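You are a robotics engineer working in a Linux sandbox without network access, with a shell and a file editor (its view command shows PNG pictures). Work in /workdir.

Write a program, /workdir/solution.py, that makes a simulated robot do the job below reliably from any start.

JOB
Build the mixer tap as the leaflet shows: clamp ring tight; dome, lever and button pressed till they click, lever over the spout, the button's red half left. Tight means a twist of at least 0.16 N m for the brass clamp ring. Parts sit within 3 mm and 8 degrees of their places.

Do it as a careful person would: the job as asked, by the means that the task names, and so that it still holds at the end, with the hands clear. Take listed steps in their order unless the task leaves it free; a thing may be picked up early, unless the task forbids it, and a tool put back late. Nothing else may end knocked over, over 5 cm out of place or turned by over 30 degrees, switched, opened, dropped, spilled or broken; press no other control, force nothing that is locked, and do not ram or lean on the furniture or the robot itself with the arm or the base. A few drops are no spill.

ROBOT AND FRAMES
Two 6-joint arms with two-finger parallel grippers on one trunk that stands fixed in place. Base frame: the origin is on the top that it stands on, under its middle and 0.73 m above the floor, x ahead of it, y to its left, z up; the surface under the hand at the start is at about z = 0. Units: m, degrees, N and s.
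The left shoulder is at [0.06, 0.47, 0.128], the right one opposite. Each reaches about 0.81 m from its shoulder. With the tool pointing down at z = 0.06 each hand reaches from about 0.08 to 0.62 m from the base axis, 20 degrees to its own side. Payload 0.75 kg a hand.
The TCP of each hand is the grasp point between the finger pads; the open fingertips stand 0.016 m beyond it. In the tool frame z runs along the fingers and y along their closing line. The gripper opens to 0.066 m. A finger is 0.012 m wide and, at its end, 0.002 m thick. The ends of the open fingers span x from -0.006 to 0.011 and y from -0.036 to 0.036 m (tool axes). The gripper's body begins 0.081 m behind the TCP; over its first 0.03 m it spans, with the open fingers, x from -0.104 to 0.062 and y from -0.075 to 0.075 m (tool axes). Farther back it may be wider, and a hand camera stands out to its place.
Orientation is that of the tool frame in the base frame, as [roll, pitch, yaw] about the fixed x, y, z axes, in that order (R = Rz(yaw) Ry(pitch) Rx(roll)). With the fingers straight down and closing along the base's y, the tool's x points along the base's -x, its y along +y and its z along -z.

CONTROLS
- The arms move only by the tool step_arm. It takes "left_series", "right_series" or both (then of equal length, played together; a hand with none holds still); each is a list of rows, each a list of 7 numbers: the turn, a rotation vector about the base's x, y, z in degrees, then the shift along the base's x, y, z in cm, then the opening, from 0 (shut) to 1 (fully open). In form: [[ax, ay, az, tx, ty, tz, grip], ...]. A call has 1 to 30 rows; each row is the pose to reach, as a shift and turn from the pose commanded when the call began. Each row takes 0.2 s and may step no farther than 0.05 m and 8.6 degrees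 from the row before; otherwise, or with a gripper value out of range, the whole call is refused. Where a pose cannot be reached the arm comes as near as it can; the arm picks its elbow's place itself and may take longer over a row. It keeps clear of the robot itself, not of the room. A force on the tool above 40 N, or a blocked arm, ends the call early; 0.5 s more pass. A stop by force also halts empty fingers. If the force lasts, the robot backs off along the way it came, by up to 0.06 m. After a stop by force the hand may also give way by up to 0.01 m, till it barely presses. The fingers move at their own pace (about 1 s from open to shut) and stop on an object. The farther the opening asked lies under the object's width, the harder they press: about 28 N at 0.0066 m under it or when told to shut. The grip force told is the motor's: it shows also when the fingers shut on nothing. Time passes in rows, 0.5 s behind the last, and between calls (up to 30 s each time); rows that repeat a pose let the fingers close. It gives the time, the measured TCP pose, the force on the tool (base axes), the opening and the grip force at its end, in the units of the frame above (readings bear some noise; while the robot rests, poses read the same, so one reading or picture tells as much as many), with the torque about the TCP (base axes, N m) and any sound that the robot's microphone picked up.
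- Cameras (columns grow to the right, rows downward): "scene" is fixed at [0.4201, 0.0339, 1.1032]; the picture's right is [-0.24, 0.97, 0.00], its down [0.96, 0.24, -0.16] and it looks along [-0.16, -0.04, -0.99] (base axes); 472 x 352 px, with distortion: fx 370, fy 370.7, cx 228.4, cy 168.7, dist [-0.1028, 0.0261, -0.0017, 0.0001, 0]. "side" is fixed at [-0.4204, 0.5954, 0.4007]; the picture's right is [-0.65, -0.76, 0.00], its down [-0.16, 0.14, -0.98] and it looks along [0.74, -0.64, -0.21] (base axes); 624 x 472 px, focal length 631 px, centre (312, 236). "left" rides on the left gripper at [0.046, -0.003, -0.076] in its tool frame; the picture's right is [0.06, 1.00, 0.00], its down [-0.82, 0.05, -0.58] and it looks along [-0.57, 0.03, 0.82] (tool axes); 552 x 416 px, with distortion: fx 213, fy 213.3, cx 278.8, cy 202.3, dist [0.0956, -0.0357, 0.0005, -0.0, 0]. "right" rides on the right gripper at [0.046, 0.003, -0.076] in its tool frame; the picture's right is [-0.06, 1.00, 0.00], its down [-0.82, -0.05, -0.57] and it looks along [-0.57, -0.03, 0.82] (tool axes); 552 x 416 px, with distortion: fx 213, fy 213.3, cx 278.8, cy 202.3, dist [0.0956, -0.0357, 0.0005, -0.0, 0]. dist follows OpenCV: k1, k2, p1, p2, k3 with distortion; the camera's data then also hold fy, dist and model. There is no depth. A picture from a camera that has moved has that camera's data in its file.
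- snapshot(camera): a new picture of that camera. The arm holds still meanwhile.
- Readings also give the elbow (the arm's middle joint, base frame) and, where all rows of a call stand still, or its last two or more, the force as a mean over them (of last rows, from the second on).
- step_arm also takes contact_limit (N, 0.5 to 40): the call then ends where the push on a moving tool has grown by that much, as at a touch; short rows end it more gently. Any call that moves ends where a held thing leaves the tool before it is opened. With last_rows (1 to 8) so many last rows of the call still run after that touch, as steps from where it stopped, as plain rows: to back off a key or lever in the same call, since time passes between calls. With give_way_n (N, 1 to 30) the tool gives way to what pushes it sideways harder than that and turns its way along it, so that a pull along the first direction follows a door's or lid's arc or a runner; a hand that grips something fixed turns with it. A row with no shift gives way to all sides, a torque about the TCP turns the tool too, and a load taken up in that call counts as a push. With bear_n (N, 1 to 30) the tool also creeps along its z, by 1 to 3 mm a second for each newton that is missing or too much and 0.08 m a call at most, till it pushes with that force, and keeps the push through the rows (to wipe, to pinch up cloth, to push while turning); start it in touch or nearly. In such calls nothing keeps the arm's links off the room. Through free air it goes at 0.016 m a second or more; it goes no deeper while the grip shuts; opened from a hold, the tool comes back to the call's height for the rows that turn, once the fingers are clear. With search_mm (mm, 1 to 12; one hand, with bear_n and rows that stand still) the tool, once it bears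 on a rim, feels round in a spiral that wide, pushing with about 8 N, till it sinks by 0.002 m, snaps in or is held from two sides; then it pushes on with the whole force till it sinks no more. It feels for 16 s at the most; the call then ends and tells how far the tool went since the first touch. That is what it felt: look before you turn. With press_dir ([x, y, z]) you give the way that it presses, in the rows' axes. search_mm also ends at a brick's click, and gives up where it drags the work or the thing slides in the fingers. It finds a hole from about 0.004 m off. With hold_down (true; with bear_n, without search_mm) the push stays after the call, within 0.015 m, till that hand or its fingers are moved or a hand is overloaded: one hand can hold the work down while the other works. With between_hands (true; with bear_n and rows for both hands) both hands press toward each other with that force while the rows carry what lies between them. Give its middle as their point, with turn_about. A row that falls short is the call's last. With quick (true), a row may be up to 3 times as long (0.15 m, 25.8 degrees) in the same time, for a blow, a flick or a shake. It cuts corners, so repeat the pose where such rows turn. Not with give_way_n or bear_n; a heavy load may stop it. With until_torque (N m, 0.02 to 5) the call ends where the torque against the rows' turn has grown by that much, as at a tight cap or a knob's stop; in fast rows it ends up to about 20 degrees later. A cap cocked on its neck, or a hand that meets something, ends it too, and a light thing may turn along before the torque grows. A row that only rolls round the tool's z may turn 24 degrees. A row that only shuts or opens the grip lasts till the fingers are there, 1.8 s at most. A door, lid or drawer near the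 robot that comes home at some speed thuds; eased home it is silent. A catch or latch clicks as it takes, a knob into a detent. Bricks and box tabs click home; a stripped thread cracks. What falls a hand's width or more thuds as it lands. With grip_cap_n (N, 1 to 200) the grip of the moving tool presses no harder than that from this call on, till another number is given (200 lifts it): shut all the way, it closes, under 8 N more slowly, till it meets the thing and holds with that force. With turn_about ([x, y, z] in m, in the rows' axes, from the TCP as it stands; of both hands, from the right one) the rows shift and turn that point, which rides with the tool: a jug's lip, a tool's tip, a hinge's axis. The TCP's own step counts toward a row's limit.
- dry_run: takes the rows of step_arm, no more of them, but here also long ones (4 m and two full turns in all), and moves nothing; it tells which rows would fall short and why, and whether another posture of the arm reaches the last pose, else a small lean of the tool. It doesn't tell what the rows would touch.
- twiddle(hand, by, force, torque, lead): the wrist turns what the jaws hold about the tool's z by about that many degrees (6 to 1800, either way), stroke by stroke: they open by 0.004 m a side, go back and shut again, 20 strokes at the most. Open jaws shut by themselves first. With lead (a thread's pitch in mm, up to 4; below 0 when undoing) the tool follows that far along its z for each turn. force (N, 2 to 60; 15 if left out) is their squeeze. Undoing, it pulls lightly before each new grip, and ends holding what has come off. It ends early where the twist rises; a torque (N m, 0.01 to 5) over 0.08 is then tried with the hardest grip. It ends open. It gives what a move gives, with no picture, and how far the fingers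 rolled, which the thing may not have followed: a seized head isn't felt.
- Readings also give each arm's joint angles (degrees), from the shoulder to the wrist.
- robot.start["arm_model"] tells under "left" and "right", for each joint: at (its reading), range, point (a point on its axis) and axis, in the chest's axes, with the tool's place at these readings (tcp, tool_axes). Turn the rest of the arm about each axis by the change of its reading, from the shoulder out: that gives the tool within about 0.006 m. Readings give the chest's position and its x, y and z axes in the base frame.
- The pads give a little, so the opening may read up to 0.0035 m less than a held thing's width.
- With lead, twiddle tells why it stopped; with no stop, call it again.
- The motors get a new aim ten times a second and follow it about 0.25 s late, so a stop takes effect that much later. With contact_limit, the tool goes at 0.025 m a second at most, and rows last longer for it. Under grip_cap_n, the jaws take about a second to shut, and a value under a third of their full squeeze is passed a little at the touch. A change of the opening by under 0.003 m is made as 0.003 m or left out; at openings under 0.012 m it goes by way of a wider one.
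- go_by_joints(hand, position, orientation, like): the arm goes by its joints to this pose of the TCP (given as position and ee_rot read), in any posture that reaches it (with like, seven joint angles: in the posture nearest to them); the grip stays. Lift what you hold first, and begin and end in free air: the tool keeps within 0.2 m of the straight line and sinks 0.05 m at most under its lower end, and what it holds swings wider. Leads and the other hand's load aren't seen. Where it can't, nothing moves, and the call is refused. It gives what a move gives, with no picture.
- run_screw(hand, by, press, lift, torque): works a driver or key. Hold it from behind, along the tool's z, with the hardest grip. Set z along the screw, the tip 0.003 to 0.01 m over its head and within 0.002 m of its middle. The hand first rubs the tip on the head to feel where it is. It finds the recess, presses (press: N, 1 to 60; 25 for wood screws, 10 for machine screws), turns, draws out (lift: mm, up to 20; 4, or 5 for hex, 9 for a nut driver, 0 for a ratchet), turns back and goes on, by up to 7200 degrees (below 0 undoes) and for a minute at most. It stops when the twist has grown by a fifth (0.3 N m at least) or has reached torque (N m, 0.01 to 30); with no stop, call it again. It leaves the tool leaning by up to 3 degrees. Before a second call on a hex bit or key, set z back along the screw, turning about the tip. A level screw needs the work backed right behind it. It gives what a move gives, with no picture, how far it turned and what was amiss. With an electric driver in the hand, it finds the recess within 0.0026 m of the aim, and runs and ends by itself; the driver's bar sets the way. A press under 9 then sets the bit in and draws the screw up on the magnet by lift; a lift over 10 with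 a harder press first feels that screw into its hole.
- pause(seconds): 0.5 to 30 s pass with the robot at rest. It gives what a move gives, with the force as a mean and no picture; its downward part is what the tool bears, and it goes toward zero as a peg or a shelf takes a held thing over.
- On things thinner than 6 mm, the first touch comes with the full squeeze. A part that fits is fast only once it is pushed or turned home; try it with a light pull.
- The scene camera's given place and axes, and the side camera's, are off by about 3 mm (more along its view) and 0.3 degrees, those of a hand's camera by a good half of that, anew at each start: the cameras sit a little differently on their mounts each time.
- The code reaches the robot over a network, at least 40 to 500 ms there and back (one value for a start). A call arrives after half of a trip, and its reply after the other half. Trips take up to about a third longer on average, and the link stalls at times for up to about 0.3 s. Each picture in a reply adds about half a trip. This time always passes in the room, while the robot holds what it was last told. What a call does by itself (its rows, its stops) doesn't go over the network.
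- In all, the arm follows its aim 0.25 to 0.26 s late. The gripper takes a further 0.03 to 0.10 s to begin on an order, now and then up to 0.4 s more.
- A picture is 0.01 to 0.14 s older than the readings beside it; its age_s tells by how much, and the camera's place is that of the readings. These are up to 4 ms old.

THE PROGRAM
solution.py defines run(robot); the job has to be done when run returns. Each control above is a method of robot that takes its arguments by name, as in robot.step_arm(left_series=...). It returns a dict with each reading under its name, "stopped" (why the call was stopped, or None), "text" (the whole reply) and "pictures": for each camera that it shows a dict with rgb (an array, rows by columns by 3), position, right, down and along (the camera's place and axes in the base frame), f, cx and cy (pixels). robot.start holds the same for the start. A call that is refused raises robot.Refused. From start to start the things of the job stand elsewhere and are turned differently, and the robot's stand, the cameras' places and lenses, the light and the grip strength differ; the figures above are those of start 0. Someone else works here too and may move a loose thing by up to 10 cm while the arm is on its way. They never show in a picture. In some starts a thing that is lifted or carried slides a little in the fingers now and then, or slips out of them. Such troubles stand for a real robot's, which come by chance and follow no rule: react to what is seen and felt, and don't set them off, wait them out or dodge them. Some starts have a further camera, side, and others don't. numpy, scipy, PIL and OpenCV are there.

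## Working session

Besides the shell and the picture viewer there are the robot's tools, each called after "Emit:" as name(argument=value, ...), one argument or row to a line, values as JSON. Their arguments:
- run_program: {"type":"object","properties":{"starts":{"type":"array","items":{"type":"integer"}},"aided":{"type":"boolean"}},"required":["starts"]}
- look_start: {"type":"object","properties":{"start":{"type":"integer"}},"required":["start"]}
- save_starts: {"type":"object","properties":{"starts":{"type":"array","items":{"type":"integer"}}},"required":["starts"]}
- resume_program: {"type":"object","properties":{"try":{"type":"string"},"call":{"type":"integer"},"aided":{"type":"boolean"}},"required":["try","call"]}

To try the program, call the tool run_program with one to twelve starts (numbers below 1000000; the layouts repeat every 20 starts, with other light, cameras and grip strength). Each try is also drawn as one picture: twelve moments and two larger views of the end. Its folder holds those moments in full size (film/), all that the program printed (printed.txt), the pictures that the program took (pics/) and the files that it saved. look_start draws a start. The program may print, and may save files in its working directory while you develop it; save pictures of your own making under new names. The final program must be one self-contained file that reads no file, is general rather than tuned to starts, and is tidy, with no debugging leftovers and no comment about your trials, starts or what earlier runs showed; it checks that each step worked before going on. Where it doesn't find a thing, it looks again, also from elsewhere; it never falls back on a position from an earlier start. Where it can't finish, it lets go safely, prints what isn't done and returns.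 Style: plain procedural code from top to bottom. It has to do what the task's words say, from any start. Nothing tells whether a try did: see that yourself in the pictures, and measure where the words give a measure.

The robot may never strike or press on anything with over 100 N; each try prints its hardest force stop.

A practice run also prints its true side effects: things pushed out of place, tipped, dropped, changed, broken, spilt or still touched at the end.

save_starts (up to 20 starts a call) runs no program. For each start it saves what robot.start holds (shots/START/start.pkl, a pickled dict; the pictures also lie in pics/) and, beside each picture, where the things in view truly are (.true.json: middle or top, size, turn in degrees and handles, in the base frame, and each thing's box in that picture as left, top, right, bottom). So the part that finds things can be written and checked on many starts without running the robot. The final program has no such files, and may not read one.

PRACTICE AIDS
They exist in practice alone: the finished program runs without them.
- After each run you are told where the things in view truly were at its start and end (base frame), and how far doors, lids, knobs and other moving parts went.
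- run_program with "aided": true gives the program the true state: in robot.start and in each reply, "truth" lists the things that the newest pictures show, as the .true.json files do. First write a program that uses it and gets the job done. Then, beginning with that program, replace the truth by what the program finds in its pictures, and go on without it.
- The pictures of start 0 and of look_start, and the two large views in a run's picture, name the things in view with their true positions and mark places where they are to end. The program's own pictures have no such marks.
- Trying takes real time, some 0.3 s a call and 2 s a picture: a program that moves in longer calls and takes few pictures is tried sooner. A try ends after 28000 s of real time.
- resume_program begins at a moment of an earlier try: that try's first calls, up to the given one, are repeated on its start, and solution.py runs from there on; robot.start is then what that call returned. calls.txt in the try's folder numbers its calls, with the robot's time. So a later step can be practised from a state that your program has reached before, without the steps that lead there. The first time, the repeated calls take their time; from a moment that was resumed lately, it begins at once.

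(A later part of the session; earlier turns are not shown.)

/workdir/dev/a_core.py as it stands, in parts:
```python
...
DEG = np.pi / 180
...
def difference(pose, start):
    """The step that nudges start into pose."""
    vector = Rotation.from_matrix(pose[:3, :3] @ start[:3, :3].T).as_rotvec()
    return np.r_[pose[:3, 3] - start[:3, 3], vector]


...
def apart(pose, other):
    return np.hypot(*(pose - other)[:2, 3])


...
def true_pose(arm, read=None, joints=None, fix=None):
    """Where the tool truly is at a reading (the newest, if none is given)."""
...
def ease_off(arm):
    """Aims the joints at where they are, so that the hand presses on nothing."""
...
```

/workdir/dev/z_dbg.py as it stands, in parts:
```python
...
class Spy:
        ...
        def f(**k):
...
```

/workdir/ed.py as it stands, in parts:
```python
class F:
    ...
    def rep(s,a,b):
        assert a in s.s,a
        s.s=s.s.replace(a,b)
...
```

```bash
cd /workdir && cat dev/a_core.py
```

```text
"""Builds the mixer tap: seal, cartridge, clamp ring, dome, limiter ring, lever, button, rod.

Lengths are in metres and poses are 4 x 4 matrices. Each arm first calibrates itself against the
tap's board, so that a "pose" below is where the hand truly is, not where its motors read it.
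"""
from collections import Counter
from itertools import product

import cv2
import numpy as np
from scipy import ndimage
from scipy.spatial.transform import Rotation

MM = 0.001
DEG = np.pi / 180
DOWN = np.diag([-1.0, 1.0, -1.0, 1.0])


class Setback(Exception):
    """A step went wrong in a way that calls for looking again and starting it afresh."""


# ---------------------------------------------------------------- geometry

def shift(x=0.0, y=0.0, z=0.0):
    pose = np.eye(4)
    pose[:3, 3] = x, y, z
    return pose


def turn(vector):
    pose = np.eye(4)
    pose[:3, :3] = cv2.Rodrigues(np.array(vector, float))[0]
    return pose


def spin(angle):
    return turn([0, 0, angle])


def inverse(pose):
    return np.linalg.inv(pose)


def apply(pose, points):
    return np.asarray(points) @ pose[:3, :3].T + pose[:3, 3]


def nudged(pose, step):
    """The pose shifted by step[:3] and turned about its own origin by step[3:]."""
    out = turn(step[3:]) @ pose
    out[:3, 3] = pose[:3, 3] + step[:3]
    return out


def difference(pose, start):
    """The step that nudges start into pose."""
    vector = Rotation.from_matrix(pose[:3, :3] @ start[:3, :3].T).as_rotvec()
    return np.r_[pose[:3, 3] - start[:3, 3], vector]


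def wrapped(angle, period=2 * np.pi):
    return (angle + period / 2) % period - period / 2


def heading(pose):
    """The turn about the vertical, of an upright part or of a hand that points down."""
    return np.arctan2(-pose[0, 1], pose[1, 1])


def tilt(pose):
    return np.arccos(np.clip(pose[2, 2], -1, 1))


def raised(pose, rise):
    return shift(0, 0, rise) @ pose


def at_height(pose, height):
    return raised(pose, height - pose[2, 3])


def apart(pose, other):
    return np.hypot(*(pose - other)[:2, 3])


def hand_down(point, yaw):
    return shift(*point) @ spin(yaw) @ DOWN


# ---------------------------------------------------------------- the arms' kinematics

JOINTS = [0, 1, 3, 4, 5, 6]
PLAY = np.array([0.15, 0.55, 0.42, 0.2, 0.2, 0.2]) * DEG   # how far a moving joint trails its aim
STIFFNESS = np.array([43.0, 265.0, 227.0, 10.0, 37.0, 10.4])   # N m per radian
TOUCH = 4.0   # a push above this, in N, is more than friction
# What an arm calibrates, with the spread expected: joint offsets (6), bending of shoulder and
# elbow (2), the camera's place on the hand (6), and the arm's x, y and turn about the tap (3).
SPREAD = np.r_[np.array([0.5, 0.4, 0.6, 1.5, 1.5, 2.5, 0.3, 0.3]) * DEG,
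               [2 * MM] * 3, [0.2 * DEG] * 3, 10 * MM, 10 * MM, 1.5 * DEG]


def new_arm(robot, name, tap):
    start = robot.start
    model = start["arm_model"][name]
    chest = np.array(start["chest position"])
    axes = np.array(model["axis"], float)[JOINTS]
    home = shift(*(chest + model["tcp"]))
    home[:3, :3] = Rotation.from_matrix(np.array(model["tool_axes"]).T).as_matrix()
    arm = dict(robot=robot, name=name, side=1 if name == "left" else -1, home=home,
               axes=axes / np.linalg.norm(axes, axis=1)[:, None],
               points=np.array(model["point"])[JOINTS] + chest,
               at=np.array(model["at"])[JOINTS] * DEG,
               limits=np.array(model["range"])[JOINTS] * DEG,
               lag=np.zeros(6), grip=1.0, fix=np.zeros(len(SPREAD)), doubt=np.diag(SPREAD ** 2),
               tap=tap, clicks=0, held=None, parked=False)
    arm["limits"][4, 0] = 18 * DEG   # the wrist is kept bent, clear of its singular posture
    take_readings(arm, start)
    arm["mount"] = inverse(arm["read"]) @ stated_pose(start["pictures"][name])
    return arm


def take_readings(arm, reply):
    name = arm["name"]
    arm["read"] = shift(*reply[name + "_position"])
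    arm["read"][:3, :3] = Rotation.from_euler("xyz", reply[name + "_ee_rot"], degrees=True).as_matrix()
    arm["joints"] = np.array(reply[name + "_joint angles"])[JOINTS] * DEG
    arm["width"] = reply[name + "_width"]
    arm["push"] = reply[name + "_contact_force"][2]
    arm["twist"] = reply[name + "_torque"][2]
    heard = str(reply.get("heard") or "")
    arm["clicks"] += heard.count("snap") + heard.count("click") - heard.count("pop")


def forward(arm, joints):
    """The tool's pose at these joint angles, and its Jacobian."""
    chain, axes, points = np.eye(4), [], []
    for axis, point, angle in zip(arm["axes"], arm["points"], joints - arm["at"]):
        axes.append(chain[:3, :3] @ axis)
        points.append(apply(chain, point))
        link = turn(axis * angle)
        link[:3, 3] = point - link[:3, :3] @ point
        chain = chain @ link
    tool = chain @ arm["home"]
    return tool, np.hstack([np.cross(axes, tool[:3, 3] - points), axes]).T


def solve_joints(arm, pose, joints):
    """The joint angles for a pose, found from a guess; None where there are none."""
    for _ in range(25):
        tool, jacobian = forward(arm, joints)
        error = difference(pose, tool)
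        if np.abs(error).max() < 1e-5:
            return joints
        step = np.linalg.solve(jacobian.T @ jacobian + 1e-7 * np.eye(6), jacobian.T @ error)
        joints = joints + step * min(1.0, 0.5 / np.abs(step).max())
    return None


def reach_out(joints):
    """How level the upper arm and the forearm lie, which is what bends them."""
    return np.sin(joints[1] + 11.3 * DEG), np.sin(joints[1] + joints[2])


def joint_error(joints, fix):
    upper, fore = reach_out(joints)
    return fix[:6] + [0, fix[6] * upper, fix[7] * fore, 0, 0, 0]


def sag(joints):
    upper, fore = reach_out(joints)
    return np.array([0, 0.8 * upper + 0.45 * fore, 0.45 * fore, 0, 0, 0]) * DEG


def footing(arm, fix):
    """How the arm as a whole stands off its nominal place."""
    return nudged(arm["tap"], np.r_[fix[14:16], 0, 0, 0, fix[16]]) @ inverse(arm["tap"])


def true_pose(arm, read=None, joints=None, fix=None):
    """Where the tool truly is at a reading (the newest, if none is given)."""
    read = arm["read"] if read is None else read
    joints = arm["joints"] if joints is None else joints
    fix = arm["fix"] if fix is None else fix
    bent = forward(arm, joints + joint_error(joints, fix))[0]
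    return footing(arm, fix) @ bent @ inverse(forward(arm, joints)[0]) @ read


def to_wrist(arm, pose):
    return apply(pose, [0, 0, -0.2]) - arm["points"][1]


def bearing(arm, point):
    """The direction of a point from the shoulder, which is the hand's yaw at no roll."""
    return np.arctan2(point[1] - arm["points"][1][1], point[0] - arm["points"][1][0])


def joints_for(arm, pose, margin=2 * DEG):
    """The joint readings that put the tool truly at this pose; None if it is out of reach."""
    pose = inverse(footing(arm, arm["fix"])) @ pose
    away = to_wrist(arm, pose)
    swing = -arm["side"] * np.arctan2(away[1], away[0])
    roll = wrapped(swing + arm["side"] * heading(pose))
    joints = solve_joints(arm, pose, np.array([swing, 0.4, 1.2, 0.0, 1.55, roll]))
    if joints is None:
        return None
    joints = joints - joint_error(joints, arm["fix"])
    joints[5] = wrapped(joints[5])
    low, high = arm["limits"].T
    return joints if np.all(joints > low + margin) and np.all(joints < high - margin) else None


# ---------------------------------------------------------------- moving

def play_rows(arm, steps, **options):
    """Sends steps (shift and turn from the present aim); False if the twist asked for ends them."""
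    rows = [[*map(float, step[3:] / DEG), *map(float, step[:3] * 100), float(arm["grip"])]
            for step in np.array(steps, float)]
    reply = arm["robot"].step_arm(**{arm["name"] + "_series": rows}, **options)
    take_readings(arm, reply)
    stop = reply["stopped"] or ("out of reach" if "out of reach" in reply["text"] else None)
    if stop:
        arm["lag"] = np.zeros(6)
        if "until_torque" not in options:
            raise Setback(stop)
    return not stop


def fine_joints(arm):
    """The joint angles worked out from the pose, which is read more finely than they are."""
    joints = solve_joints(arm, arm["read"], arm["joints"])
    return arm["joints"] if joints is None else joints


def way_between(arm, first, last, count):
    """Poses from one posture to another: the wrist swings round the shoulder and the TCP rises evenly."""
    ends = [forward(arm, joints)[0] for joints in (first, last)]
    radii = [np.hypot(*to_wrist(arm, end)[:2]) for end in ends]
    poses = []
    for share in np.linspace(0, 1, count + 1):
        blend = np.array([1 - share, share])
        pose = forward(arm, blend @ [first, last])[0]
        away = to_wrist(arm, pose)[:2]
        pose[:2, 3] += away * (blend @ radii / np.hypot(*away) - 1)
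        poses.append(at_height(pose, blend @ [end[2, 3] for end in ends]))
    return poses


def drive(arm, goal, pace=0.022, load=0.0, **options):
    """Takes the joints to these readings, aiming past them by their play, their sag and what
    they yield to a downward push of load newtons."""
    before = fine_joints(arm)
    moving = (np.abs(goal - before) > 0.04 * DEG) | (load > 0)
    first = before + arm["lag"] - sag(before)
    beyond = -load * forward(arm, goal)[1][2] / STIFFNESS if load else PLAY * np.sign(goal - before)
    last = np.where(moving, goal + beyond - sag(goal), first)
    rough = way_between(arm, first, last, 8)
    legs = np.array([difference(b, a) for a, b in zip(rough, rough[1:])])
    count = 1 + int(8 * max(np.linalg.norm(legs[:, :3], axis=1).max() / pace,
                            np.linalg.norm(legs[:, 3:], axis=1).max() / (8 * DEG)))
    poses = way_between(arm, first, last, count)
    for begin in range(0, count, 30):
        if not play_rows(arm, [difference(pose, poses[begin]) for pose in poses[begin + 1:begin + 31]], **options):
            return False
    after = fine_joints(arm)
    arm["lag"] = last + sag(after) - after
    if load == 0 and arm["push"] < TOUCH:
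        trailing = PLAY * np.sign(after - before)
        arm["lag"] = np.where(np.abs(after - before) > 2 * DEG,
                              np.clip(arm["lag"], trailing - 0.1 * DEG, trailing + 0.1 * DEG),
                              np.clip(arm["lag"], -PLAY - 0.1 * DEG, PLAY + 0.1 * DEG))
    return True


def move(arm, pose, pace, load=0.0):
    goal = joints_for(arm, pose)
    if goal is None:
        raise Setback("out of reach")
    drive(arm, goal, pace, load)


def ease_off(arm):
    """Aims the joints at where they are, so that the hand presses on nothing."""
    for _ in range(3):
        aim = fine_joints(arm) - sag(arm["joints"])
        pose, jacobian = forward(arm, aim)
        step = difference(pose, forward(arm, aim + arm["lag"])[0])
        play_rows(arm, [step / 3, step * 2 / 3, step])
        if arm["push"] < TOUCH:
            break
        arm["lag"] = -arm["push"] * jacobian[2] / STIFFNESS
    arm["lag"] = np.zeros(6)


def set_grip(arm, width, **options):
    arm["grip"] = float(np.clip(width / 0.066, 0, 1))
    play_rows(arm, np.zeros((2, 6)), **options)


# ---------------------------------------------------------------- cameras

def stated_pose(picture):
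    pose = shift(*picture["position"])
    axes = np.array([picture["right"], picture["down"], picture["along"]], float)
    pose[:3, :3] = Rotation.from_matrix(axes.T).as_matrix()
    return pose


def as_view(picture):
    return dict(rgb=np.asarray(picture["rgb"], np.float32), pose=stated_pose(picture),
                focal=np.array([picture["f"], picture.get("fy", picture["f"])]),
                centre=np.array([picture["cx"], picture["cy"]]) - 0.5,
                dist=np.array(picture.get("dist", np.zeros(5)), float))


def camera_pose(arm, view, fix):
    return true_pose(arm, view["read"], view["joints"], fix) @ nudged(arm["mount"], fix[8:14])


def hand_view(arm, picture):
    view = as_view(picture)
    view.update(read=view["pose"] @ inverse(arm["mount"]), joints=arm["joints"], width=arm["width"])
    place_view(arm, view)
    return view


def place_view(arm, view, pose=None):
    view["pose"] = camera_pose(arm, view, arm["fix"]) if pose is None else pose
    view["tool"] = view["pose"] @ inverse(nudged(arm["mount"], arm["fix"][8:14]))


def look(arm):
    return hand_view(arm, arm["robot"].snapshot(camera=arm["name"])["pictures"][arm["name"]])


def project(view, points, pose=None):
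    """The pixels of points; far outside the picture for those that the lens cannot see."""
    local = apply(inverse(view["pose"] if pose is None else pose), points)
    depth = np.maximum(local[..., 2], 1e-6)
    x, y = local[..., 0] / depth, local[..., 1] / depth
    k1, k2, p1, p2, k3 = view["dist"]
    square = np.minimum(x * x + y * y, 3.0)
    gain = 1 + square * (k1 + square * (k2 + square * k3))
    bent = np.stack([x * gain + 2 * p1 * x * y + p2 * (square + 2 * x * x),
                     y * gain + 2 * p2 * x * y + p1 * (square + 2 * y * y)], -1)
    return np.where((square < 3.0)[..., None], bent * view["focal"] + view["centre"], -999.0)


def sample(image, pixels):
    """The image's values at a two-dimensional array of pixels; NaN outside it."""
    pixels = pixels.astype(np.float32)
    return cv2.remap(image, pixels[..., 0], pixels[..., 1], cv2.INTER_LINEAR,
                     borderMode=cv2.BORDER_CONSTANT, borderValue=(np.nan,) * 3)


def edge_normals(view, points, tangents, pose=None):
    pixels = project(view, points, pose)
    along = project(view, points + 1e-4 * tangents, pose) - pixels
    along /= np.linalg.norm(along, axis=1)[:, None] + 1e-12
    return pixels, np.c_[along[:, 1], -along[:, 0]]


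def profiles(image, pixels, normals, reach):
    """The image along each normal, in steps of half a pixel."""
    offsets = np.arange(-reach, reach + 0.1, 0.5)
    spots = pixels[:, None] + offsets[:, None] * normals[:, None]
    aside = np.c_[-normals[:, 1], normals[:, 0]][:, None]
    return offsets, sum(sample(image, spots + k * aside) for k in (-1, 0, 1)) / 3


def peaks(offsets, strength):
    """Where each profile is strongest, to a fraction of a step, and how strong."""
    best = np.clip(strength.argmax(1), 1, len(offsets) - 2)
    a, b, c = (strength[np.arange(len(best)), best + k] for k in (-1, 0, 1))
    return offsets[best] + 0.5 * np.clip(0.5 * (a - c) / np.minimum(a - 2 * b + c, -1e-9), -1, 1), b


def robust_step(slopes, errors, noise, reach, prior, so_far):
    """A least-squares step that disregards stray edges; also its information and residuals."""
    step = np.zeros(slopes.shape[1])
    for scale in reach * np.array([0.6, 0.4, 0.25, 0.18, 0.18]):
        weights = (1 + ((errors - slopes @ step) / max(scale, 0.6)) ** 2) ** -2.0 / noise ** 2
        information = slopes.T @ (slopes * weights[:, None])
        step = np.linalg.solve(information + prior, slopes.T @ (weights * errors) - prior @ so_far)
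    return step, information, errors - slopes @ step


def segment(a, b, count):
    a, b = np.array(a, float), np.array(b, float)
    parts = (np.arange(count) + 0.5) / count
    return np.c_[a + parts[:, None] * (b - a), np.tile((b - a) / np.linalg.norm(b - a), (count, 1))]


# ---------------------------------------------------------------- calibration on the tap's board

# The tap's frame lies on its axis at table height, with the spout along -x.
BOARD_X, BOARD_Y, BOARD_TOP = (-0.105, 0.065), (-0.1, 0.1), 0.018


def board_outline(eye):
    """Points and tangents of the board's outline as seen from eye, in the tap's frame."""
    (x0, x1), (y0, y1) = BOARD_X, BOARD_Y
    sides = [((x0, y0), (x1, y0), eye[1] > y0), ((x1, y0), (x1, y1), eye[0] < x1),
             ((x1, y1), (x0, y1), eye[1] < y1), ((x0, y1), (x0, y0), eye[0] > x0)]
    edges = np.vstack([segment([*a, BOARD_TOP * top], [*b, BOARD_TOP * top], 55) for a, b, top in sides])
    return edges[:, :3], edges[:, 3:]


def warmth(rgb):
    return (rgb[..., 0] - rgb[..., 2]) / (rgb[..., 0] + rgb[..., 2] + 30)


def fit_board(view, guess, doubt):
    """The camera's pose in the tap's frame from the board's edges, the information in them, the
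    pull that they exert against the guess, and how many edge points agree."""
    pose, prior = guess, np.linalg.inv(doubt)
    for stage, reach in enumerate([40, 7, 4, 3]):
        points, tangents = board_outline(pose[:3, 3])
        pixels, normals = edge_normals(view, points, tangents, pose)
        slopes = np.stack([((project(view, points, nudged(pose, step)) - pixels) * normals).sum(1) / 1e-6
                           for step in 1e-6 * np.eye(6)], 1)
        offsets, colour = profiles(view["rgb"], pixels, normals, reach + 4)
        warm = warmth(ndimage.uniform_filter1d(np.nan_to_num(colour), 3, 1))
        light = colour[..., :2].mean(2)
        strength = np.nan_to_num(ndimage.gaussian_filter1d(light, 1.5, 1, order=1))
        strength *= ((np.roll(warm, -6, 1) > 0.13) & (np.roll(warm, 6, 1) < np.roll(warm, -6, 1) - 0.17)
                     & (np.roll(colour[..., 2], 5, 1) > 0.42 * np.roll(colour[..., 2], -5, 1))
                     & (np.abs(offsets) <= reach))
        if stage == 0:
            broad = ndimage.gaussian_filter1d(np.clip(strength, 0, 2), 4, 1)
            tries = np.random.default_rng(0).multivariate_normal(np.zeros(6), 2 * doubt, 4000)
            index = np.clip(np.rint((tries @ slopes.T - offsets[0]) * 2), 0, len(offsets) - 1).astype(int)
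            pose = nudged(pose, tries[broad[np.arange(len(points)), index].sum(1).argmax()])
            continue
        errors, height = peaks(offsets, strength)
        seen = height > 1
        step, information, left = robust_step(slopes[seen], errors[seen], 0.6, reach, prior,
                                              difference(pose, guess))
        pose = nudged(pose, step)
    return pose, information, prior @ difference(pose, guess), int((np.abs(left) < 0.7).sum())


JITTER = np.diag(np.r_[[0.35 * MM] * 3, [0.1 * DEG] * 3] ** 2)   # what calibration leaves unexplained


def camera_at_tap(arm, view, fix):
    """The camera's pose in the tap's frame by the calibration, and its slopes."""
    def pose_at(values):
        return inverse(arm["tap"]) @ camera_pose(arm, view, values)
    pose = pose_at(fix)
    return pose, np.array([difference(pose_at(fix + step), pose) for step in 1e-5 * np.eye(len(fix))]).T / 1e-5


def learn(arm, slopes, information, pull):
    """A Kalman update of the arm's calibration."""
    arm["doubt"] = np.linalg.inv(np.linalg.inv(arm["doubt"]) + slopes.T @ information @ slopes)
    arm["fix"] = arm["fix"] + arm["doubt"] @ slopes.T @ pull


def sight_board(arm, view):
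    """Places the view by the board in it and improves the calibration; False if it is not seen."""
    guess, slopes = camera_at_tap(arm, view, arm["fix"])
    pose, information, pull, count = fit_board(view, guess, slopes @ arm["doubt"] @ slopes.T + JITTER)
    if count < 35:
        return False
    soften = np.linalg.inv(np.eye(6) + information @ JITTER)
    learn(arm, slopes, soften @ information, soften @ (information @ difference(pose, guess) + pull))
    place_view(arm, view, arm["tap"] @ pose)
    return True


# The outline of the shut finger on the tool's +y side, as its camera sees it.
FINGER = np.array([[15.6, 17.6, -20], [8.5, 0.3, 16.6], [-1.4, -0.1, 15.6], [-20, 5.2, -35]]) * MM
FINGERTIP = 0.016   # beyond the TCP


def finger_corners(width):
    return [(FINGER + [0, width / 2, 0]) * [1, side, 1] for side in (1, -1)]


def sight_fingers(arm, view):
    """Calibrates the camera's place on the hand by the fingers' outline."""
    one, other = finger_corners(view["width"])
    edges = np.vstack([segment(a, b, count)[1:-1] for corners in (one, other[::-1])
                       for a, b, count in zip(corners, corners[1:], (14, 7, 14))])
    guess = pose = nudged(arm["mount"], arm["fix"][8:14])
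    prior = np.linalg.inv(arm["doubt"][8:14, 8:14])
    for reach in (25, 10, 4, 3):
        pixels, normals = edge_normals(view, edges[:, :3], edges[:, 3:], pose)
        slopes = np.stack([((project(view, edges[:, :3], nudged(pose, step)) - pixels) * normals).sum(1) / 1e-6
                           for step in 1e-6 * np.eye(6)], 1)
        offsets, light = profiles(view["rgb"].mean(2), pixels, normals, reach + 3)
        strength = -np.nan_to_num(ndimage.gaussian_filter1d(light, 1.5, 1, order=1))
        errors, height = peaks(offsets, strength * (np.roll(light, -5, 1) < 50) * (np.abs(offsets) <= reach))
        seen = height > 1.5
        step, information, left = robust_step(slopes[seen], errors[seen], 0.7, reach, prior, difference(pose, guess))
        pose = nudged(pose, step)
    if (np.abs(left) < 0.7).sum() < 35:
        return False
    learn(arm, np.eye(len(SPREAD))[8:14], information, (information + prior) @ difference(pose, guess))
    return True


def behind_fingers(view, pixels):
    """Which pixels of a hand's picture the fingers cover."""
    covered = np.zeros(pixels.shape[:-1], bool)
    for side, corners in zip((1, -1), finger_corners(view["width"])):
        outline = project(view, apply(view["tool"], corners))
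        inside = np.ones_like(covered)
        for a, b in zip(outline, outline[1:]):
            inward = side * np.array([b[1] - a[1], a[0] - b[0]]) / np.linalg.norm(b - a)
            inside &= (pixels - a) @ inward > -2.5
        covered |= inside
    return covered
```

```bash
cd /workdir && cat dev/c_motion.py dev/z_dbg.py mk.sh fin.sh res.py; ls runs | tail -30
```

```text
# ---------------------------------------------------------------- fine motion

def slopes_at(arm, point):
    """The joint angles, and the Jacobian of a point that rides with the tool."""
    joints = fine_joints(arm)
    jacobian = forward(arm, joints)[1]
    jacobian[:3] += np.cross(jacobian[3:].T, point - true_pose(arm)[:3, 3]).T
    return joints, jacobian


def settle(arm, goal, held=np.eye(4), near=0.6 * MM, level=1.2 * MM, tries=8):
    """Brings the tool, or what it holds, close to a goal that lies a few millimetres off.

    Only the shoulder and the wrist move, since the other joints stick and then jump too far."""
    for _ in range(tries):
        now = true_pose(arm) @ held
        error = difference(goal, now)
        off_level = error[2] > level or error[2] < -level and arm["push"] < TOUCH
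        if not off_level and (arm["push"] > TOUCH or np.hypot(*error[:2]) < near and abs(error[5]) < 1.2 * DEG):
            return
        joints, jacobian = slopes_at(arm, now[:3, 3])
        used, rows = ([1, 3, 4, 5], [0, 1, 2, 5]) if off_level else ([3, 4, 5], [0, 1, 5])
        step = np.zeros(6)
        step[used] = np.linalg.solve(jacobian[np.ix_(rows, used)], error[rows])
        drive(arm, joints + np.clip(step, -0.2, 0.2) * (np.abs(step) > 0.07 * DEG), 0.008)


def dip(arm, depth):
    """Lowers the tool by the shoulder alone, till it has sunk that far or meets something."""
    height = true_pose(arm)[2, 3] - depth
    for _ in range(8):
        left = true_pose(arm)[2, 3] - height
        if left < 0.5 * MM or arm["push"] > TOUCH:
            return
        joints, jacobian = slopes_at(arm, true_pose(arm)[:3, 3])
        drive(arm, joints - np.eye(6)[1] * np.clip(left, 1.5 * MM, 3 * MM) / jacobian[2, 1], 0.002)


def sink(arm, goal, force):
    """Lowers the tool straight to the goal, but only till it pushes with that force or a catch clicks.
    False if the wrist buckles sideways instead."""
    load, clicks, aside = 0.0, arm["clicks"], np.zeros(2)
    for _ in range(40):
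        now = true_pose(arm)
        pressed = arm["push"] > force or load > force + 15 or arm["clicks"] > clicks
        buckled = load > 0 and apart(now, goal) > 7 * MM
        if now[2, 3] < goal[2, 3] + 1 * MM or pressed or buckled:
            break
        if load == 0 and arm["push"] > TOUCH:
            load = arm["push"] + 4
        aside = np.clip(0.8 * aside + 0.5 * (goal - now)[:2, 3], -6 * MM, 6 * MM) * (load > 0)
        move(arm, shift(*aside) @ at_height(goal, max(goal[2, 3], now[2, 3] - (3 if load else 5) * MM)), 0.002, load)
        if load and true_pose(arm)[2, 3] > now[2, 3] - 1.5 * MM:
            load += 3
    ease_off(arm)
    return not buckled


# ---- development only
import pickle, copy
np.set_printoptions(suppress=True, precision=1, linewidth=200)
LOG = []
TRACE = open('trace.txt', 'w')
VIEWS = []
ROOMS = {}
TRUTH = {}
FIRST = {}
STATE = dict(calls=0, tag='')
def trace(*a):
    if a[0] == 'room': STATE['room'] = a[1]; return
    if a[0] == 'STEP': STATE['tag'] = a[1]; ROOMS[a[1]] = (STATE['calls'], copy.deepcopy({k: ([{p: q for p, q in x.items() if p != 'robot'} for x in v] if k == 'arms' else v) for k, v in STATE['room'].items() if k != 'robot'}))
    print('[%d]' % STATE['calls'], *[float('%.3g' % x if abs(x) > .2 else '%.4f' % x) if isinstance(x, (float, np.floating)) else x for x in a], file=TRACE, flush=True)
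class Spy:
    def __init__(s, robot):
        s.r = robot; s.start = robot.start; s.Refused = robot.Refused
        for t in robot.start.get('truth') or []: TRUTH[t['name']] = t
    def __getattr__(s, n):
        def f(**k):
            r = getattr(s.r, n)(**k)
            STATE['calls'] += 1
            if STATE['calls'] > 1300: raise SystemExit('too many calls')
            for t in r.get('truth') or []: TRUTH[t['name']] = t; FIRST.setdefault(t['name'], t)
            STATE['truth'] = r.get('truth')
            LOG.append((STATE['calls'], n, k, {a: b for a, b in r.items() if a != 'pictures'}))
            extra = [l for l in r['text'].split('\n') if not l.startswith(('time_s', 'left_', 'right_', 'chest', 'left joints', 'right joints', 'taken', 'stops so far', 'head pan'))]
            if extra or r['stopped']: trace('   >>', n, r['stopped'] if not extra else '', ' | '.join(extra)[:400])
            if n == 'snapshot' and k['camera'] in ('scene', 'side'):
                VIEWS.append(dict(view=as_view(r['pictures'][k['camera']]), cam=k['camera'], call=STATE['calls'], truth=r.get('truth'), tag=STATE['tag']))
            return r
        return f
_look = look
def look(arm):
    v = _look(arm)
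    VIEWS.append(dict(view=dict(v, rgb=v['rgb'].astype(np.uint8)), cam=arm['name'], call=STATE['calls'], truth=STATE['truth'], tag=STATE['tag'], arm=copy.deepcopy({k: x for k, x in arm.items() if k not in ('robot', 'other', 'room')})))
    return v
def dump():
    for v in VIEWS:
        v['view'] = {k: (x.astype(np.uint8) if k == 'rgb' else x) for k, x in v['view'].items() if k in ('rgb', 'pose', 'focal', 'centre', 'dist', 'read', 'joints', 'width', 'tool')}
    pickle.dump(dict(log=LOG, views=[], rooms=ROOMS), open('log.pkl', 'wb'))
    for k in range(0, len(VIEWS), 40): pickle.dump(VIEWS[k:k + 40], open('views%04d.pkl' % k, 'wb'))
def run(robot):
    try: main(Spy(robot))
    finally: dump()
N = {'foot seal': 'rubber foot seal', 'cartridge': 'tap cartridge', 'clamp ring': 'brass clamp ring', 'dome': 'chrome dome', 'limiter ring': 'red limiter ring', 'lever': 'tap lever', 'button': 'hot and cold button', 'waste rod': 'pop-up waste rod'}
def tpose(n, t=None):
    t = t or TRUTH[N[n]]
    return shift(*t['centre'][:2], (t['foot_top_z'][0] + t['foot_top_z'][1] - PARTS[n]['model']['corners'][:, 2].max()) / 2) @ spin(t['yaw'] * DEG) @ shift(0, .031 * (n == 'lever') - .0015 * (n == 'cartridge'), 0)
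def vs(n, pose):
    t = [t for t in STATE.get('truth') or [] if t['name'] == N[n]]
    if not t or N['waste rod'] not in FIRST: return ''
    rod = FIRST[N['waste rod']]['centre']; tap = shift(rod[0] - .08, rod[1] + .2)
    W = STATE['room']['tap'] @ inverse(tap); t = t[0]
    if t['tilt'] > 30: return 'ERR %s | true tilt %d' % ((apply(pose, PARTS[n]['model']['middle'] + [0, -.031 * (n == 'lever'), 0]) - apply(W, t['centre'])) / MM, t['tilt'])
    T = W @ tpose(n, t); h = shift(*PARTS[n]['model']['middle'])
    return 'ERR %s yaw %.0f | true %s tilt %d' % ((pose @ h - T @ h)[:3, 3] / MM, 0 if PARTS[n]['yaw'] is None else wrapped(heading(pose) - heading(T)) / DEG, (tpose(n, t)[:3, 3] - tap[:3, 3]) / MM, t['tilt'])
def revive(robot, run, call):
    """the room as it was at a snapshot call (or STEP) of an earlier run"""
    L = pickle.load(open('/workdir/runs/%s/log.pkl' % run, 'rb'))
    import glob
    for p in sorted(glob.glob('/workdir/runs/%s/views*.pkl' % run)): L['views'] += pickle.load(open(p, 'rb'))
    name, (c0, room) = max(((n, x) for n, x in L['rooms'].items() if x[0] <= call), key=lambda x: x[1][0])
    for V in L['views']:
        for t in V['truth'] or []: FIRST.setdefault(t['name'], t)
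        if c0 < V['call'] <= call and 'arm' in V:
            room['arms'][V['cam'] == 'right'] = V['arm']; room['arms'][V['cam'] != 'right']['parked'] = True
    for arm in room['arms']:
        arm.update(robot=robot, tap=room['tap']); take_readings(arm, dict(robot.start, heard=''))
    room.setdefault('times', Counter())
    for arm in room['arms']: arm['limits'][4, 0] = 18 * DEG
    STATE.update(room=room, calls=0, tag=name)
    return room
#!/bin/bash
cat dev/[a-y]_*.py dev/z_dbg.py "$@" > solution.py
#!/bin/bash
# the final file: no tracing
cat dev/[a-l]_*.py | grep -v '^\s*trace(' | sed 's/^def main(robot):/def run(robot):/' > solution.py
python3 -c "import ast;ast.parse(open('solution.py').read())" && grep -c "" solution.py && grep -n "trace\|vs(" solution.py
"""res.py NNN : outcome per start from the log"""
from ut import *
import re
for d in sorted(glob.glob('runs/%s_*'%sys.argv[1]),key=lambda s:int(s.split('start')[1])):
    T=open(d+'/trace.txt').read().split('\n')
    sb=[re.sub(r'SETBACK ','',l)[:70] for l in T if 'SETBACK' in l]
    steps=[l.split()[0] for l in T if 'STEP' in l]
    dips={};tag=''
    for l in T:
        if 'STEP' in l: tag=l.split()[2][:3]
        if '] dip' in l: dips[tag]=dips.get(tag,0)+1
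    st=[float(l.split()[2]) for l in T if '] stroke' in l]
    print(d[5:],open(d+'/calls.txt').read().split('\n')[-2],'|',open(d+'/printed.txt').read().strip().split('\n')[-1][:60],'| dips',*dips.values(),'| turn',sum(st),'|',''.join(steps))
    if sb: print('    ',*sb)
035_start173
035_start175
035_start178
035_start179
035_start189
036_start220
036_start221
036_start222
036_start223
036_start224
036_start225
036_start226
036_start227
036_start228
036_start229
037_start222
037_start223
037_start225
038_start230
038_start231
038_start232
038_start233
038_start234
038_start235
038_start236
038_start237
038_start238
038_start239
038_start242
038_start243
```

```bash
cd /workdir && cp -r dev old/dev_038 && cat runs/038_start231/printed.txt | cut -c1-200 | head -20; grep -n "plan\|SETBACK\|>>" runs/038_start231/trace.txt | sed -n 20,60p | cut -c1-260; cat ed.py; cat t18.py | head -60
```

```text
clamp ring: out of reach
clamp ring: out of reach
clamp ring: out of reach
clamp ring: out of reach
clamp ring: it is nowhere to be seen
clamp ring: out of reach
clamp ring: out of reach
clamp ring: out of reach
clamp ring: out of reach
clamp ring: it is nowhere to be seen
Not done: clamp ring, dome, limiter ring, lever, button, waste rod
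70:[138] plan left 1.99 lean 35.0 yaws None -135.0
72:[141] plan left 0.991 lean 10.0 yaws -15.3 -30.3
74:[145]    >> step_arm  left hand out of reach, approached as far as the arm can: row 2 (row 2: the arm would meet the robot's body; short by 0.005 m and 0.0 degrees)
75:[145] SETBACK clamp ring out of reach
76:[147] noplan
77:[147] plan left 0.289 lean 0.0 yaws None 105.0
79:[150] plan left 0.907 lean 10.0 yaws -15.3 -30.3
81:[154]    >> step_arm  left hand out of reach, approached as far as the arm can: row 2 (row 2: the arm would meet the robot's body; short by 0.009 m and 0.0 degrees)
82:[154] SETBACK clamp ring out of reach
83:[156] noplan
84:[156] noplan
85:[156] plan left 0.599 lean 18.0 yaws None -165.0
88:[161] noplan
89:[161] noplan
90:[161] plan left 2.17 lean 35.0 yaws None 30.0
93:[163] plan left 0.49 lean 0.0 yaws None -60.0
95:[166] plan left 0.644 lean 18.0 yaws None -165.0
98:[169] noplan
99:[169] noplan
100:[169] plan left 1.83 lean 0.0 yaws None -30.0
103:[172] plan left 0.0 lean 0.0 yaws None -15.0
107:[174] plan left 0.0006 lean 0.0 yaws None -90.0
108:[176] plan left 0.0004 lean 0.0 yaws None -45.0
109:[178] plan left 0.0805 lean 0.0 yaws None 120.0
110:[180] plan left 0.0 lean 0.0 yaws None -120.0
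111:[182] plan right 0.4 lean 0.0 yaws None 90.0
113:[185] plan right 0.0001 lean 0.0 yaws None 60.0
114:[187] plan right 0.415 lean 18.0 yaws None 120.0
116:[189] plan right 0.099 lean 0.0 yaws None 165.0
119:[191] plan right 0.0001 lean 0.0 yaws None 30.0
120:[193] plan right 0.0 lean 0.0 yaws None 135.0
121:[195] SETBACK clamp ring it is nowhere to be seen
122:[196] plan right 0.287 lean 15.0 yaws None 75.0
126:[199] plan right 0.403 lean 15.0 yaws None -165.0
131:[205] noplan
132:[205] noplan
133:[205] noplan
134:[205] plan left 0.649 lean 0.0 yaws None 90.0
136:[207] plan left 0.89 lean 10.0 yaws -15.3 -30.3
138:[211]    >> step_arm  left hand out of reach, approached as far as the arm can: row 2 (row 2: the arm would meet the robot's body; short by 0.005 m and 0.0 degrees)
139:[211] SETBACK clamp ring out of reach
class F:
    def __init__(s,n):
        import glob
        s.p=glob.glob('/workdir/dev/%s*'%n)[0];s.s=open(s.p).read()
    def __enter__(s): return s
    def __exit__(s,t,*a):
        if t is None: open(s.p,'w').write(s.s)
    def rep(s,a,b):
        assert a in s.s,a
        s.s=s.s.replace(a,b)
    def fn(s,name,text=''):
        import re
        m=re.search(r'^def %s\(.*?(?=^\S|\Z)'%name,s.s,re.S|re.M);assert m,name
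        m2=re.search(r'^def %s\([^\n]*\n.*?(?=^\S|\Z)'%name,s.s,re.S|re.M)
        end='\n\n\n' if m2.end()<len(s.s) else '\n'
        s.s=s.s[:m2.start()]+(text.strip('\n')+end if text else '')+s.s[m2.end():]
"""feasibility under measuring noise, and after a part was moved"""
from t2 import *
import t2
rng=np.random.default_rng(int(sys.argv[2]));mode=sys.argv[1];bad=tot=0
for i in range(20):
    base=make_room(i)
    for n in PARTS:
        for k in range(3 if n in base['places'] else 0):
            room=copy.deepcopy(base);p=room['places'][n]
            if mode=='noise': room['places'][n]=shift(*rng.normal(0,.0015,2))@p@spin(rng.normal(0,.04))
            elif n=='waste rod': continue
            else:
                for _ in range(99):
                    a=rng.uniform(0,6.3);r=rng.uniform(.04,.1);q=shift(r*np.cos(a),r*np.sin(a))@p@spin(rng.normal(0,.4));C=apply(q,PARTS[n]['model']['corners'])
                    if gaps(obstacles(room,n)[1:],np.c_[C,0*C[:,0]]).min()>.008: break
                room['places'][n]=q
            t2.n=n;out.clear();tot+=1;q=room['places'][n]
            try: bring(room,n)
            except (Setback,RecursionError): bad+=1;print(i,n,q[:2,3]/MM,(q-room['tap'])[:2,3]/MM,*out[:4])
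        base['places'][n]=seat_of(base,n);base['done'].append(n)
print(mode,bad,tot)
```

```bash
cd /workdir && cat > /tmp/e.py <<'E'
from ed import F
with F('a_') as f:
    f.rep("tap=tap, clicks=0, held=None, parked=False)", "tap=tap, clicks=0, held=None, parked=False, snags=[])")
with F('d_') as f:
    f.rep("0, 0, 0.1, 0.2) for arm in arms]", "0, 0, 0.115, 0.2) for arm in arms]")
    f.rep('''    return (np.maximum(troubles, 0) ** 2).sum()
''', '''    snags = sum(apart(pose, snag) < 0.06 and np.linalg.norm(difference(pose, snag)[3:]) < 20 * DEG
                for snag in arm["snags"])
    return (np.maximum(troubles, 0) ** 2).sum() + 1.5 * snags
''')
    f.rep('''"""How awkward it is to take this pose and rise from it; infinite where it can't be done."""''',
          '''"""How awkward it is to take this pose and rise from it; infinite where it can't be done. Poses like
    those in which the arm has met a setback with this part count as more awkward."""''')
with F('g_') as f:
    f.rep('''        ease_off(arm)
        held = arm["held"]
''', '''        arm["snags"].append(true_pose(arm))
        ease_off(arm)
        held = arm["held"]
''')
    f.rep('''    near_tap = troubled = False
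''', '''    near_tap = troubled = False
    for arm in room["arms"]:
        arm["snags"] = []
''')
with F('z_') as f:
    f.rep("    room.setdefault('times', Counter())\n", "    room.setdefault('times', Counter())\n    for arm in room['arms']: arm.setdefault('snags', [])\n")
E
PYTHONPATH=. python3 /tmp/e.py && ./mk.sh && sed -n '/STEP waste/,$p' runs/038_start238/trace.txt | cut -c1-170; for s in 230 232 233 234 235 236 237 239 242 243; do echo $s; sed -n '/STEP waste/,$p' runs/038_start$s/trace.txt | grep "held\|dip" | cut -c1-170 | tail -5; done
```

```text
[631] STEP waste rod
[631] plan right 0.4 lean 0.0 yaws None 45.0
[634] inspect waste rod 0: 1.58 ERR [-0.1 -0.8  0. ] yaw 0 | true [  80. -200.    4.] tilt 0
[634] plan right 5.05 lean 37.0 yaws -15.1 120.0
[636] sight 0.959 0.531 ERR [ 0.3 -1.3 -0. ] yaw 0 | true [  80. -200.    4.] tilt 0
[638] sight 0.969 0.449 ERR [ 0.2 -1.3 -0. ] yaw 0 | true [  80. -200.    4.] tilt 0
[642] sight 0.942 0.508 ERR [ 1.6 -1.6  0. ] yaw 0 | true [  80. -200.    4.] tilt 0
[650] held 0.492 [-0.1 -0.5  0.7 -0.3  0.1 -0. ] ERR [ 1.2 -1.3 -0.3] yaw 0 | true [  81. -201.   54.] tilt 1
[652] held 0.468 [ 0.8  1.1 -0.   0.6 -0.5 -0. ] ERR [ 0.5 -1.6  1. ] yaw 0 | true [48.  -0.  84.5] tilt 4
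[660] held 0.532 [ 2.  -0.9  0.6 -0.6 -1.2  0. ] ERR [ 0.8 -2.2  1.4] yaw 0 | true [50.   1.  62.5] tilt 3
[670] held 0.589 [ 3.  -3.6  0.6 -2.3 -1.9  0.1] ERR [ 2.2 -3.9  1.2] yaw 0 | true [49.  4. 62.] tilt 3
[670] dip 0.0634 5.7
[679] held 0.611 [-0.4  1.4 -0.2  0.8  0.2  0. ] ERR [ 1.1 -2.7  0.8] yaw 0 | true [48.  5. 70.] tilt 4
[687] held 0.589 [ 0.9 -1.6 -0.  -1.1 -0.6  0. ] ERR [ 2.9 -4.2  1.1] yaw 0 | true [49.  6. 62.] tilt 4
[687] dip 0.0633 4.5
[693] held 0.512 [ 0.4  1.3 -0.1  0.7 -0.3  0. ] ERR [ 1.8 -2.7  0.6] yaw 0 | true [48.   8.  68.5] tilt 4
[703] held 0.629 [ 1.2 -0.6 -0.1 -0.4 -0.8  0. ] ERR [ 1.8 -3.8  1.3] yaw 0 | true [49.  4. 62.] tilt 3
[703] dip 0.0632 5.4
[712] held 0.54 [-1.1  2.1 -0.5  1.3  0.7 -0. ] ERR [ 0.9 -2.   0.8] yaw 0 | true [48.   5.  64.5] tilt 4
[720] held 0.629 [ 1.4 -0.7 -0.1 -0.5 -1.   0.1] ERR [ 1.9 -3.6  1. ] yaw 0 | true [49.  4. 62.] tilt 3
[720] dip 0.0634 7.9
[724] held 0.627 [-0.   1.  -0.1  0.5 -0.  -0. ] ERR [ 1.  -2.3  0.9] yaw 0 | true [47.   6.  66.5] tilt 4
[728] held 0.621 [ 1.8 -2.7  0.  -1.7 -1.1  0.1] ERR [ 2.1 -4.4  1.2] yaw 0 | true [49.  5. 62.] tilt 3
[728] dip 0.0631 4.9
[732] held 0.584 [ 0.4  0.8 -0.2  0.5 -0.4  0. ] ERR [ 1.8 -2.5  1.3] yaw 0 | true [47.   8.  67.5] tilt 4
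[740] held 0.621 [ 1.3 -1.2 -0.1 -0.8 -0.9  0. ] ERR [ 2.  -2.7  0.8] yaw 0 | true [49.  3. 62.] tilt 3
[740] dip 0.0631 4.5
[747] held 0.627 [-0.8  2.7 -0.6  1.7  0.4 -0. ] ERR [ 0.7 -1.2  0.5] yaw 0 | true [48.   5.  66.5] tilt 3
[762] held 0.492 [-0.1  0.1 -0.2 -0.   0.1 -0. ] ERR [ 1.1 -2.5  1. ] yaw 0 | true [52.  4. 62.] tilt 2
[762] dip 0.063 4.6
[768] held 0.563 [-0.2  2.1 -0.4  1.3  0.   0. ] ERR [ 1.1 -1.8  0.4] yaw 0 | true [51.   5.  65.5] tilt 2
[782] held 0.581 [ 1.4 -0.4 -0.1 -0.3 -1.   0.1] ERR [ 1.5 -2.9  1.1] yaw 0 | true [48.  3. 62.] tilt 3
[782] dip 0.063 4.6
[787] held 0.579 [-0.   1.7 -0.4  1.1 -0.1 -0. ] ERR [ 0.3 -1.3  0.8] yaw 0 | true [47.   3.  68.5] tilt 3
[797] held 0.548 [ 2.2 -1.9  0.  -1.2 -1.4  0. ] ERR [ 1.6 -4.   1.1] yaw 0 | true [49.  6. 62.] tilt 2
[797] dip 0.0633 4.5
[800] held 0.528 [ 0.3  1.4 -0.4  0.9 -0.3  0. ] ERR [ 1.2 -1.7  0.3] yaw 0 | true [45.   6.  65.5] tilt 3
[815] held 0.532 [-0.4  0.2  0.4  0.1  0.2 -0. ] ERR [ 0.8 -1.7  1.5] yaw 0 | true [51.  1. 50.] tilt 2
[815] dip 0.0516 -1.1
[817] sunk 0.0353
[819] plan right 1.28 lean 30.0 yaws None -60.1
[822] on tap 0.995 0.0 ERR [-0.  0.  0.] yaw 0 | true [50. -0. 18.] tilt 0
230
[469] held 0.793 [-1.9 -2.  -1.6 -1.2  1.1  0. ] ERR [-1.6 -1.7 -1.2] yaw 0 | true [  79.  -201.    51.5] tilt 2
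[471] held 0.739 [ 0.  -0.2 -1.7 -0.1 -0.1 -0. ] ERR [ 0.3 -0.2 -1.1] yaw 0 | true [49.   2.  82.5] tilt 3
[474] held 0.739 [ 1.1 -0.4 -1.5 -0.2 -0.8  0. ] ERR [ 0.7 -0.5 -0.8] yaw 0 | true [51. -0. 66.] tilt 1
[484] held 0.697 [-0.5  0.4 -1.4  0.3  0.2 -0. ] ERR [-1.  -1.3 -0.5] yaw 0 | true [50.   1.  53.5] tilt 1
[484] dip 0.0532 0.7
232
[473] held 0.824 [-1.6 -1.3  0.9 -1.2  1.5 -0. ] ERR [-1.1 -1.4 -0.5] yaw 0 | true [  79. -200.   52.] tilt 1
[475] held 0.756 [0.8 0.5 0.9 0.3 0.1 0. ] ERR [ 0.1 -0.1 -0.1] yaw 0 | true [50.  0. 84.] tilt 1
[479] held 0.76 [-0.3  0.6  1.1  0.4  0.8 -0. ] ERR [-0.3  0.1 -0. ] yaw 0 | true [51.  0. 64.] tilt 2
[486] held 0.696 [-1.2  0.7  1.1  0.5  1.4 -0.1] ERR [-0.7  0.  -0. ] yaw 0 | true [51.   1.  52.5] tilt 3
[486] dip 0.0525 -0.1
233
[493] held 0.615 [-0.3 -0.7  0.1 -0.5  0.2  0. ] ERR [ 3.3 -1.1  0. ] yaw 0 | true [  80. -199.   56.] tilt 0
[495] held 0.635 [ 0.7  0.4  0.1  0.3 -0.5 -0. ] ERR [-0.4  2.6  0.1] yaw 0 | true [52. -4. 91.] tilt 0
[497] held 0.667 [ 1.  -0.7  1.2 -0.5 -0.7  0. ] ERR [-0.6  2.2  1.2] yaw 0 | true [52. -3. 68.] tilt 0
[514] held 0.724 [ 0.7  1.1  0.2  0.8 -0.5 -0. ] ERR [0.2 1.8 0.3] yaw 0 | true [51. -1. 54.] tilt 2
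[514] dip 0.0546 0.1
234
[497] held 0.667 [ 1.5  0.2  1.1  0.1 -0.8 -0. ] ERR [ 0.6 -0.2  0.4] yaw 0 | true [  81. -199.   53.] tilt 1
[499] held 0.748 [-0.3 -0.3 -0.5 -0.1  0.3  0. ] ERR [-0.9 -0.6  0.4] yaw 0 | true [48.  2. 85.] tilt 0
[502] held 0.63 [ 2.  -0.2 -0.1 -0.1 -1.1 -0. ] ERR [0.9 0.3 0.4] yaw 0 | true [51. -0. 65.] tilt 0
[518] held 0.567 [-0.2  0.5 -0.3  0.4  0.3 -0. ] ERR [-1.1 -0.2  0.4] yaw 0 | true [49. -0. 54.] tilt 1
[518] dip 0.0542 -1.4
235
[463] held 0.693 [-0.2  0.6  0.3  0.5  0.3  0. ] ERR [0.8 0.2 0.6] yaw 0 | true [  80. -201.   57.] tilt 1
[465] held 0.688 [ 0.9  0.4  0.4  0.3 -0.7 -0. ] ERR [-0.  -0.6  0.9] yaw 0 | true [52.  3. 78.] tilt 0
[468] held 0.711 [ 0.9  0.3  0.4  0.2 -0.7 -0. ] ERR [ 0.1 -0.1  1. ] yaw 0 | true [49.   1.  66.5] tilt 1
[473] held 0.706 [-2.3 -0.3  0.3 -0.2  1.4  0. ] ERR [-0.9 -0.5  1.4] yaw 0 | true [50.  -1.  52.5] tilt 1
[473] dip 0.0543 -1.6
236
[503] held 0.764 [ 0.9  0.2 -0.3  0.2 -0.5 -0. ] ERR [-0.8  1.9 -0.5] yaw 0 | true [51.  2. 62.] tilt 2
[503] dip 0.0612 4.7
[506] held 0.78 [ 1.2  0.6 -0.3  0.4 -0.7 -0. ] ERR [-0.7  1.1 -0.7] yaw 0 | true [51. -1. 65.] tilt 1
[512] held 0.724 [ 1.6  0.3 -0.3  0.3 -1.   0. ] ERR [-0.8  1.6 -0.2] yaw 0 | true [51.  -1.  54.5] tilt 2
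[512] dip 0.0539 1.6
237
[501] held 0.669 [ 0.   0.4 -0.5  0.3  0.   0. ] ERR [ 0.7  0.4 -0.4] yaw 0 | true [  78. -200.   49.] tilt 1
[503] held 0.586 [ 0.1 -0.5 -0.7 -0.2 -0.  -0. ] ERR [ 1.4 -0.2 -0.7] yaw 0 | true [46.  1. 88.] tilt 0
[505] held 0.446 [ 0.2 -0.9 -0.1 -0.5 -0.1  0. ] ERR [ 0.8 -0.5  0.2] yaw 0 | true [49.  0. 67.] tilt 1
[514] held 0.508 [-0.9  1.9 -0.5  1.3  0.5 -0. ] ERR [-0.2  0.9  0. ] yaw 0 | true [50.  1. 54.] tilt 1
[514] dip 0.0535 -0.4
239
[471] held 0.711 [ 1.3 -0.3  2.4 -0.3 -0.8  0. ] ERR [ 0.1 -0.6 -0. ] yaw 0 | true [51.  2. 61.] tilt 0
[471] dip 0.0612 4.1
[476] held 0.734 [ 0.9  0.5  2.5  0.3 -0.6 -0. ] ERR [-0.7  0.6  0.7] yaw 0 | true [50.  1. 67.] tilt 0
[485] held 0.656 [ 0.5  2.2  2.3  1.2 -0.4 -0. ] ERR [-0.7  1.   0.1] yaw 0 | true [50. -0. 52.] tilt 1
[485] dip 0.0522 0.5
242
[446] held 0.712 [ 1.1  0.6  1.3  0.2 -0.4 -0. ] ERR [ 1.1  0.9 -0.9] yaw 0 | true [  80. -200.   55.] tilt 1
[448] held 0.712 [ 0.8 -0.3  2.4 -0.1 -0.1 -0. ] ERR [ 0.2  0.2 -0.4] yaw 0 | true [49.  0. 86.] tilt 0
[455] held 0.736 [-0.3 -0.9  1.8 -0.6  0.5 -0. ] ERR [-0.4 -0.1 -0.8] yaw 0 | true [50.   0.  63.5] tilt 2
[472] held 0.68 [-1.1 -0.9  1.7 -0.6  1.  -0. ] ERR [-0.9 -0.8 -0.9] yaw 0 | true [50.  1. 57.] tilt 2
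[472] dip 0.0561 -0.5
243
[502] held 0.537 [-0.1 -0.2 -2.6  0.2 -0.1  0. ] ERR [-0.7 -1.7 -1.1] yaw 0 | true [  80.  -200.    49.5] tilt 1
[504] held 0.629 [-0.6  0.8 -2.3  0.3  0.1 -0. ] ERR [-0.4  0.8 -0.2] yaw 0 | true [51. -1. 85.] tilt 1
[507] held 0.612 [-0.1  0.2 -2.1 -0.1 -0.2  0. ] ERR [-1.   0.3  0.1] yaw 0 | true [51.  -0.  65.5] tilt 1
[524] held 0.567 [-0.5  0.5 -2.4  0.2  0.1 -0. ] ERR [-0.1 -0.  -0.2] yaw 0 | true [50.  1. 55.] tilt 2
[524] dip 0.0547 -0.3
```

```bash
cd /workdir && (timeout 550 python3 t18.py noise 1 | cut -c1-200 | tail -20) 
```

```text
noise 0 480
```

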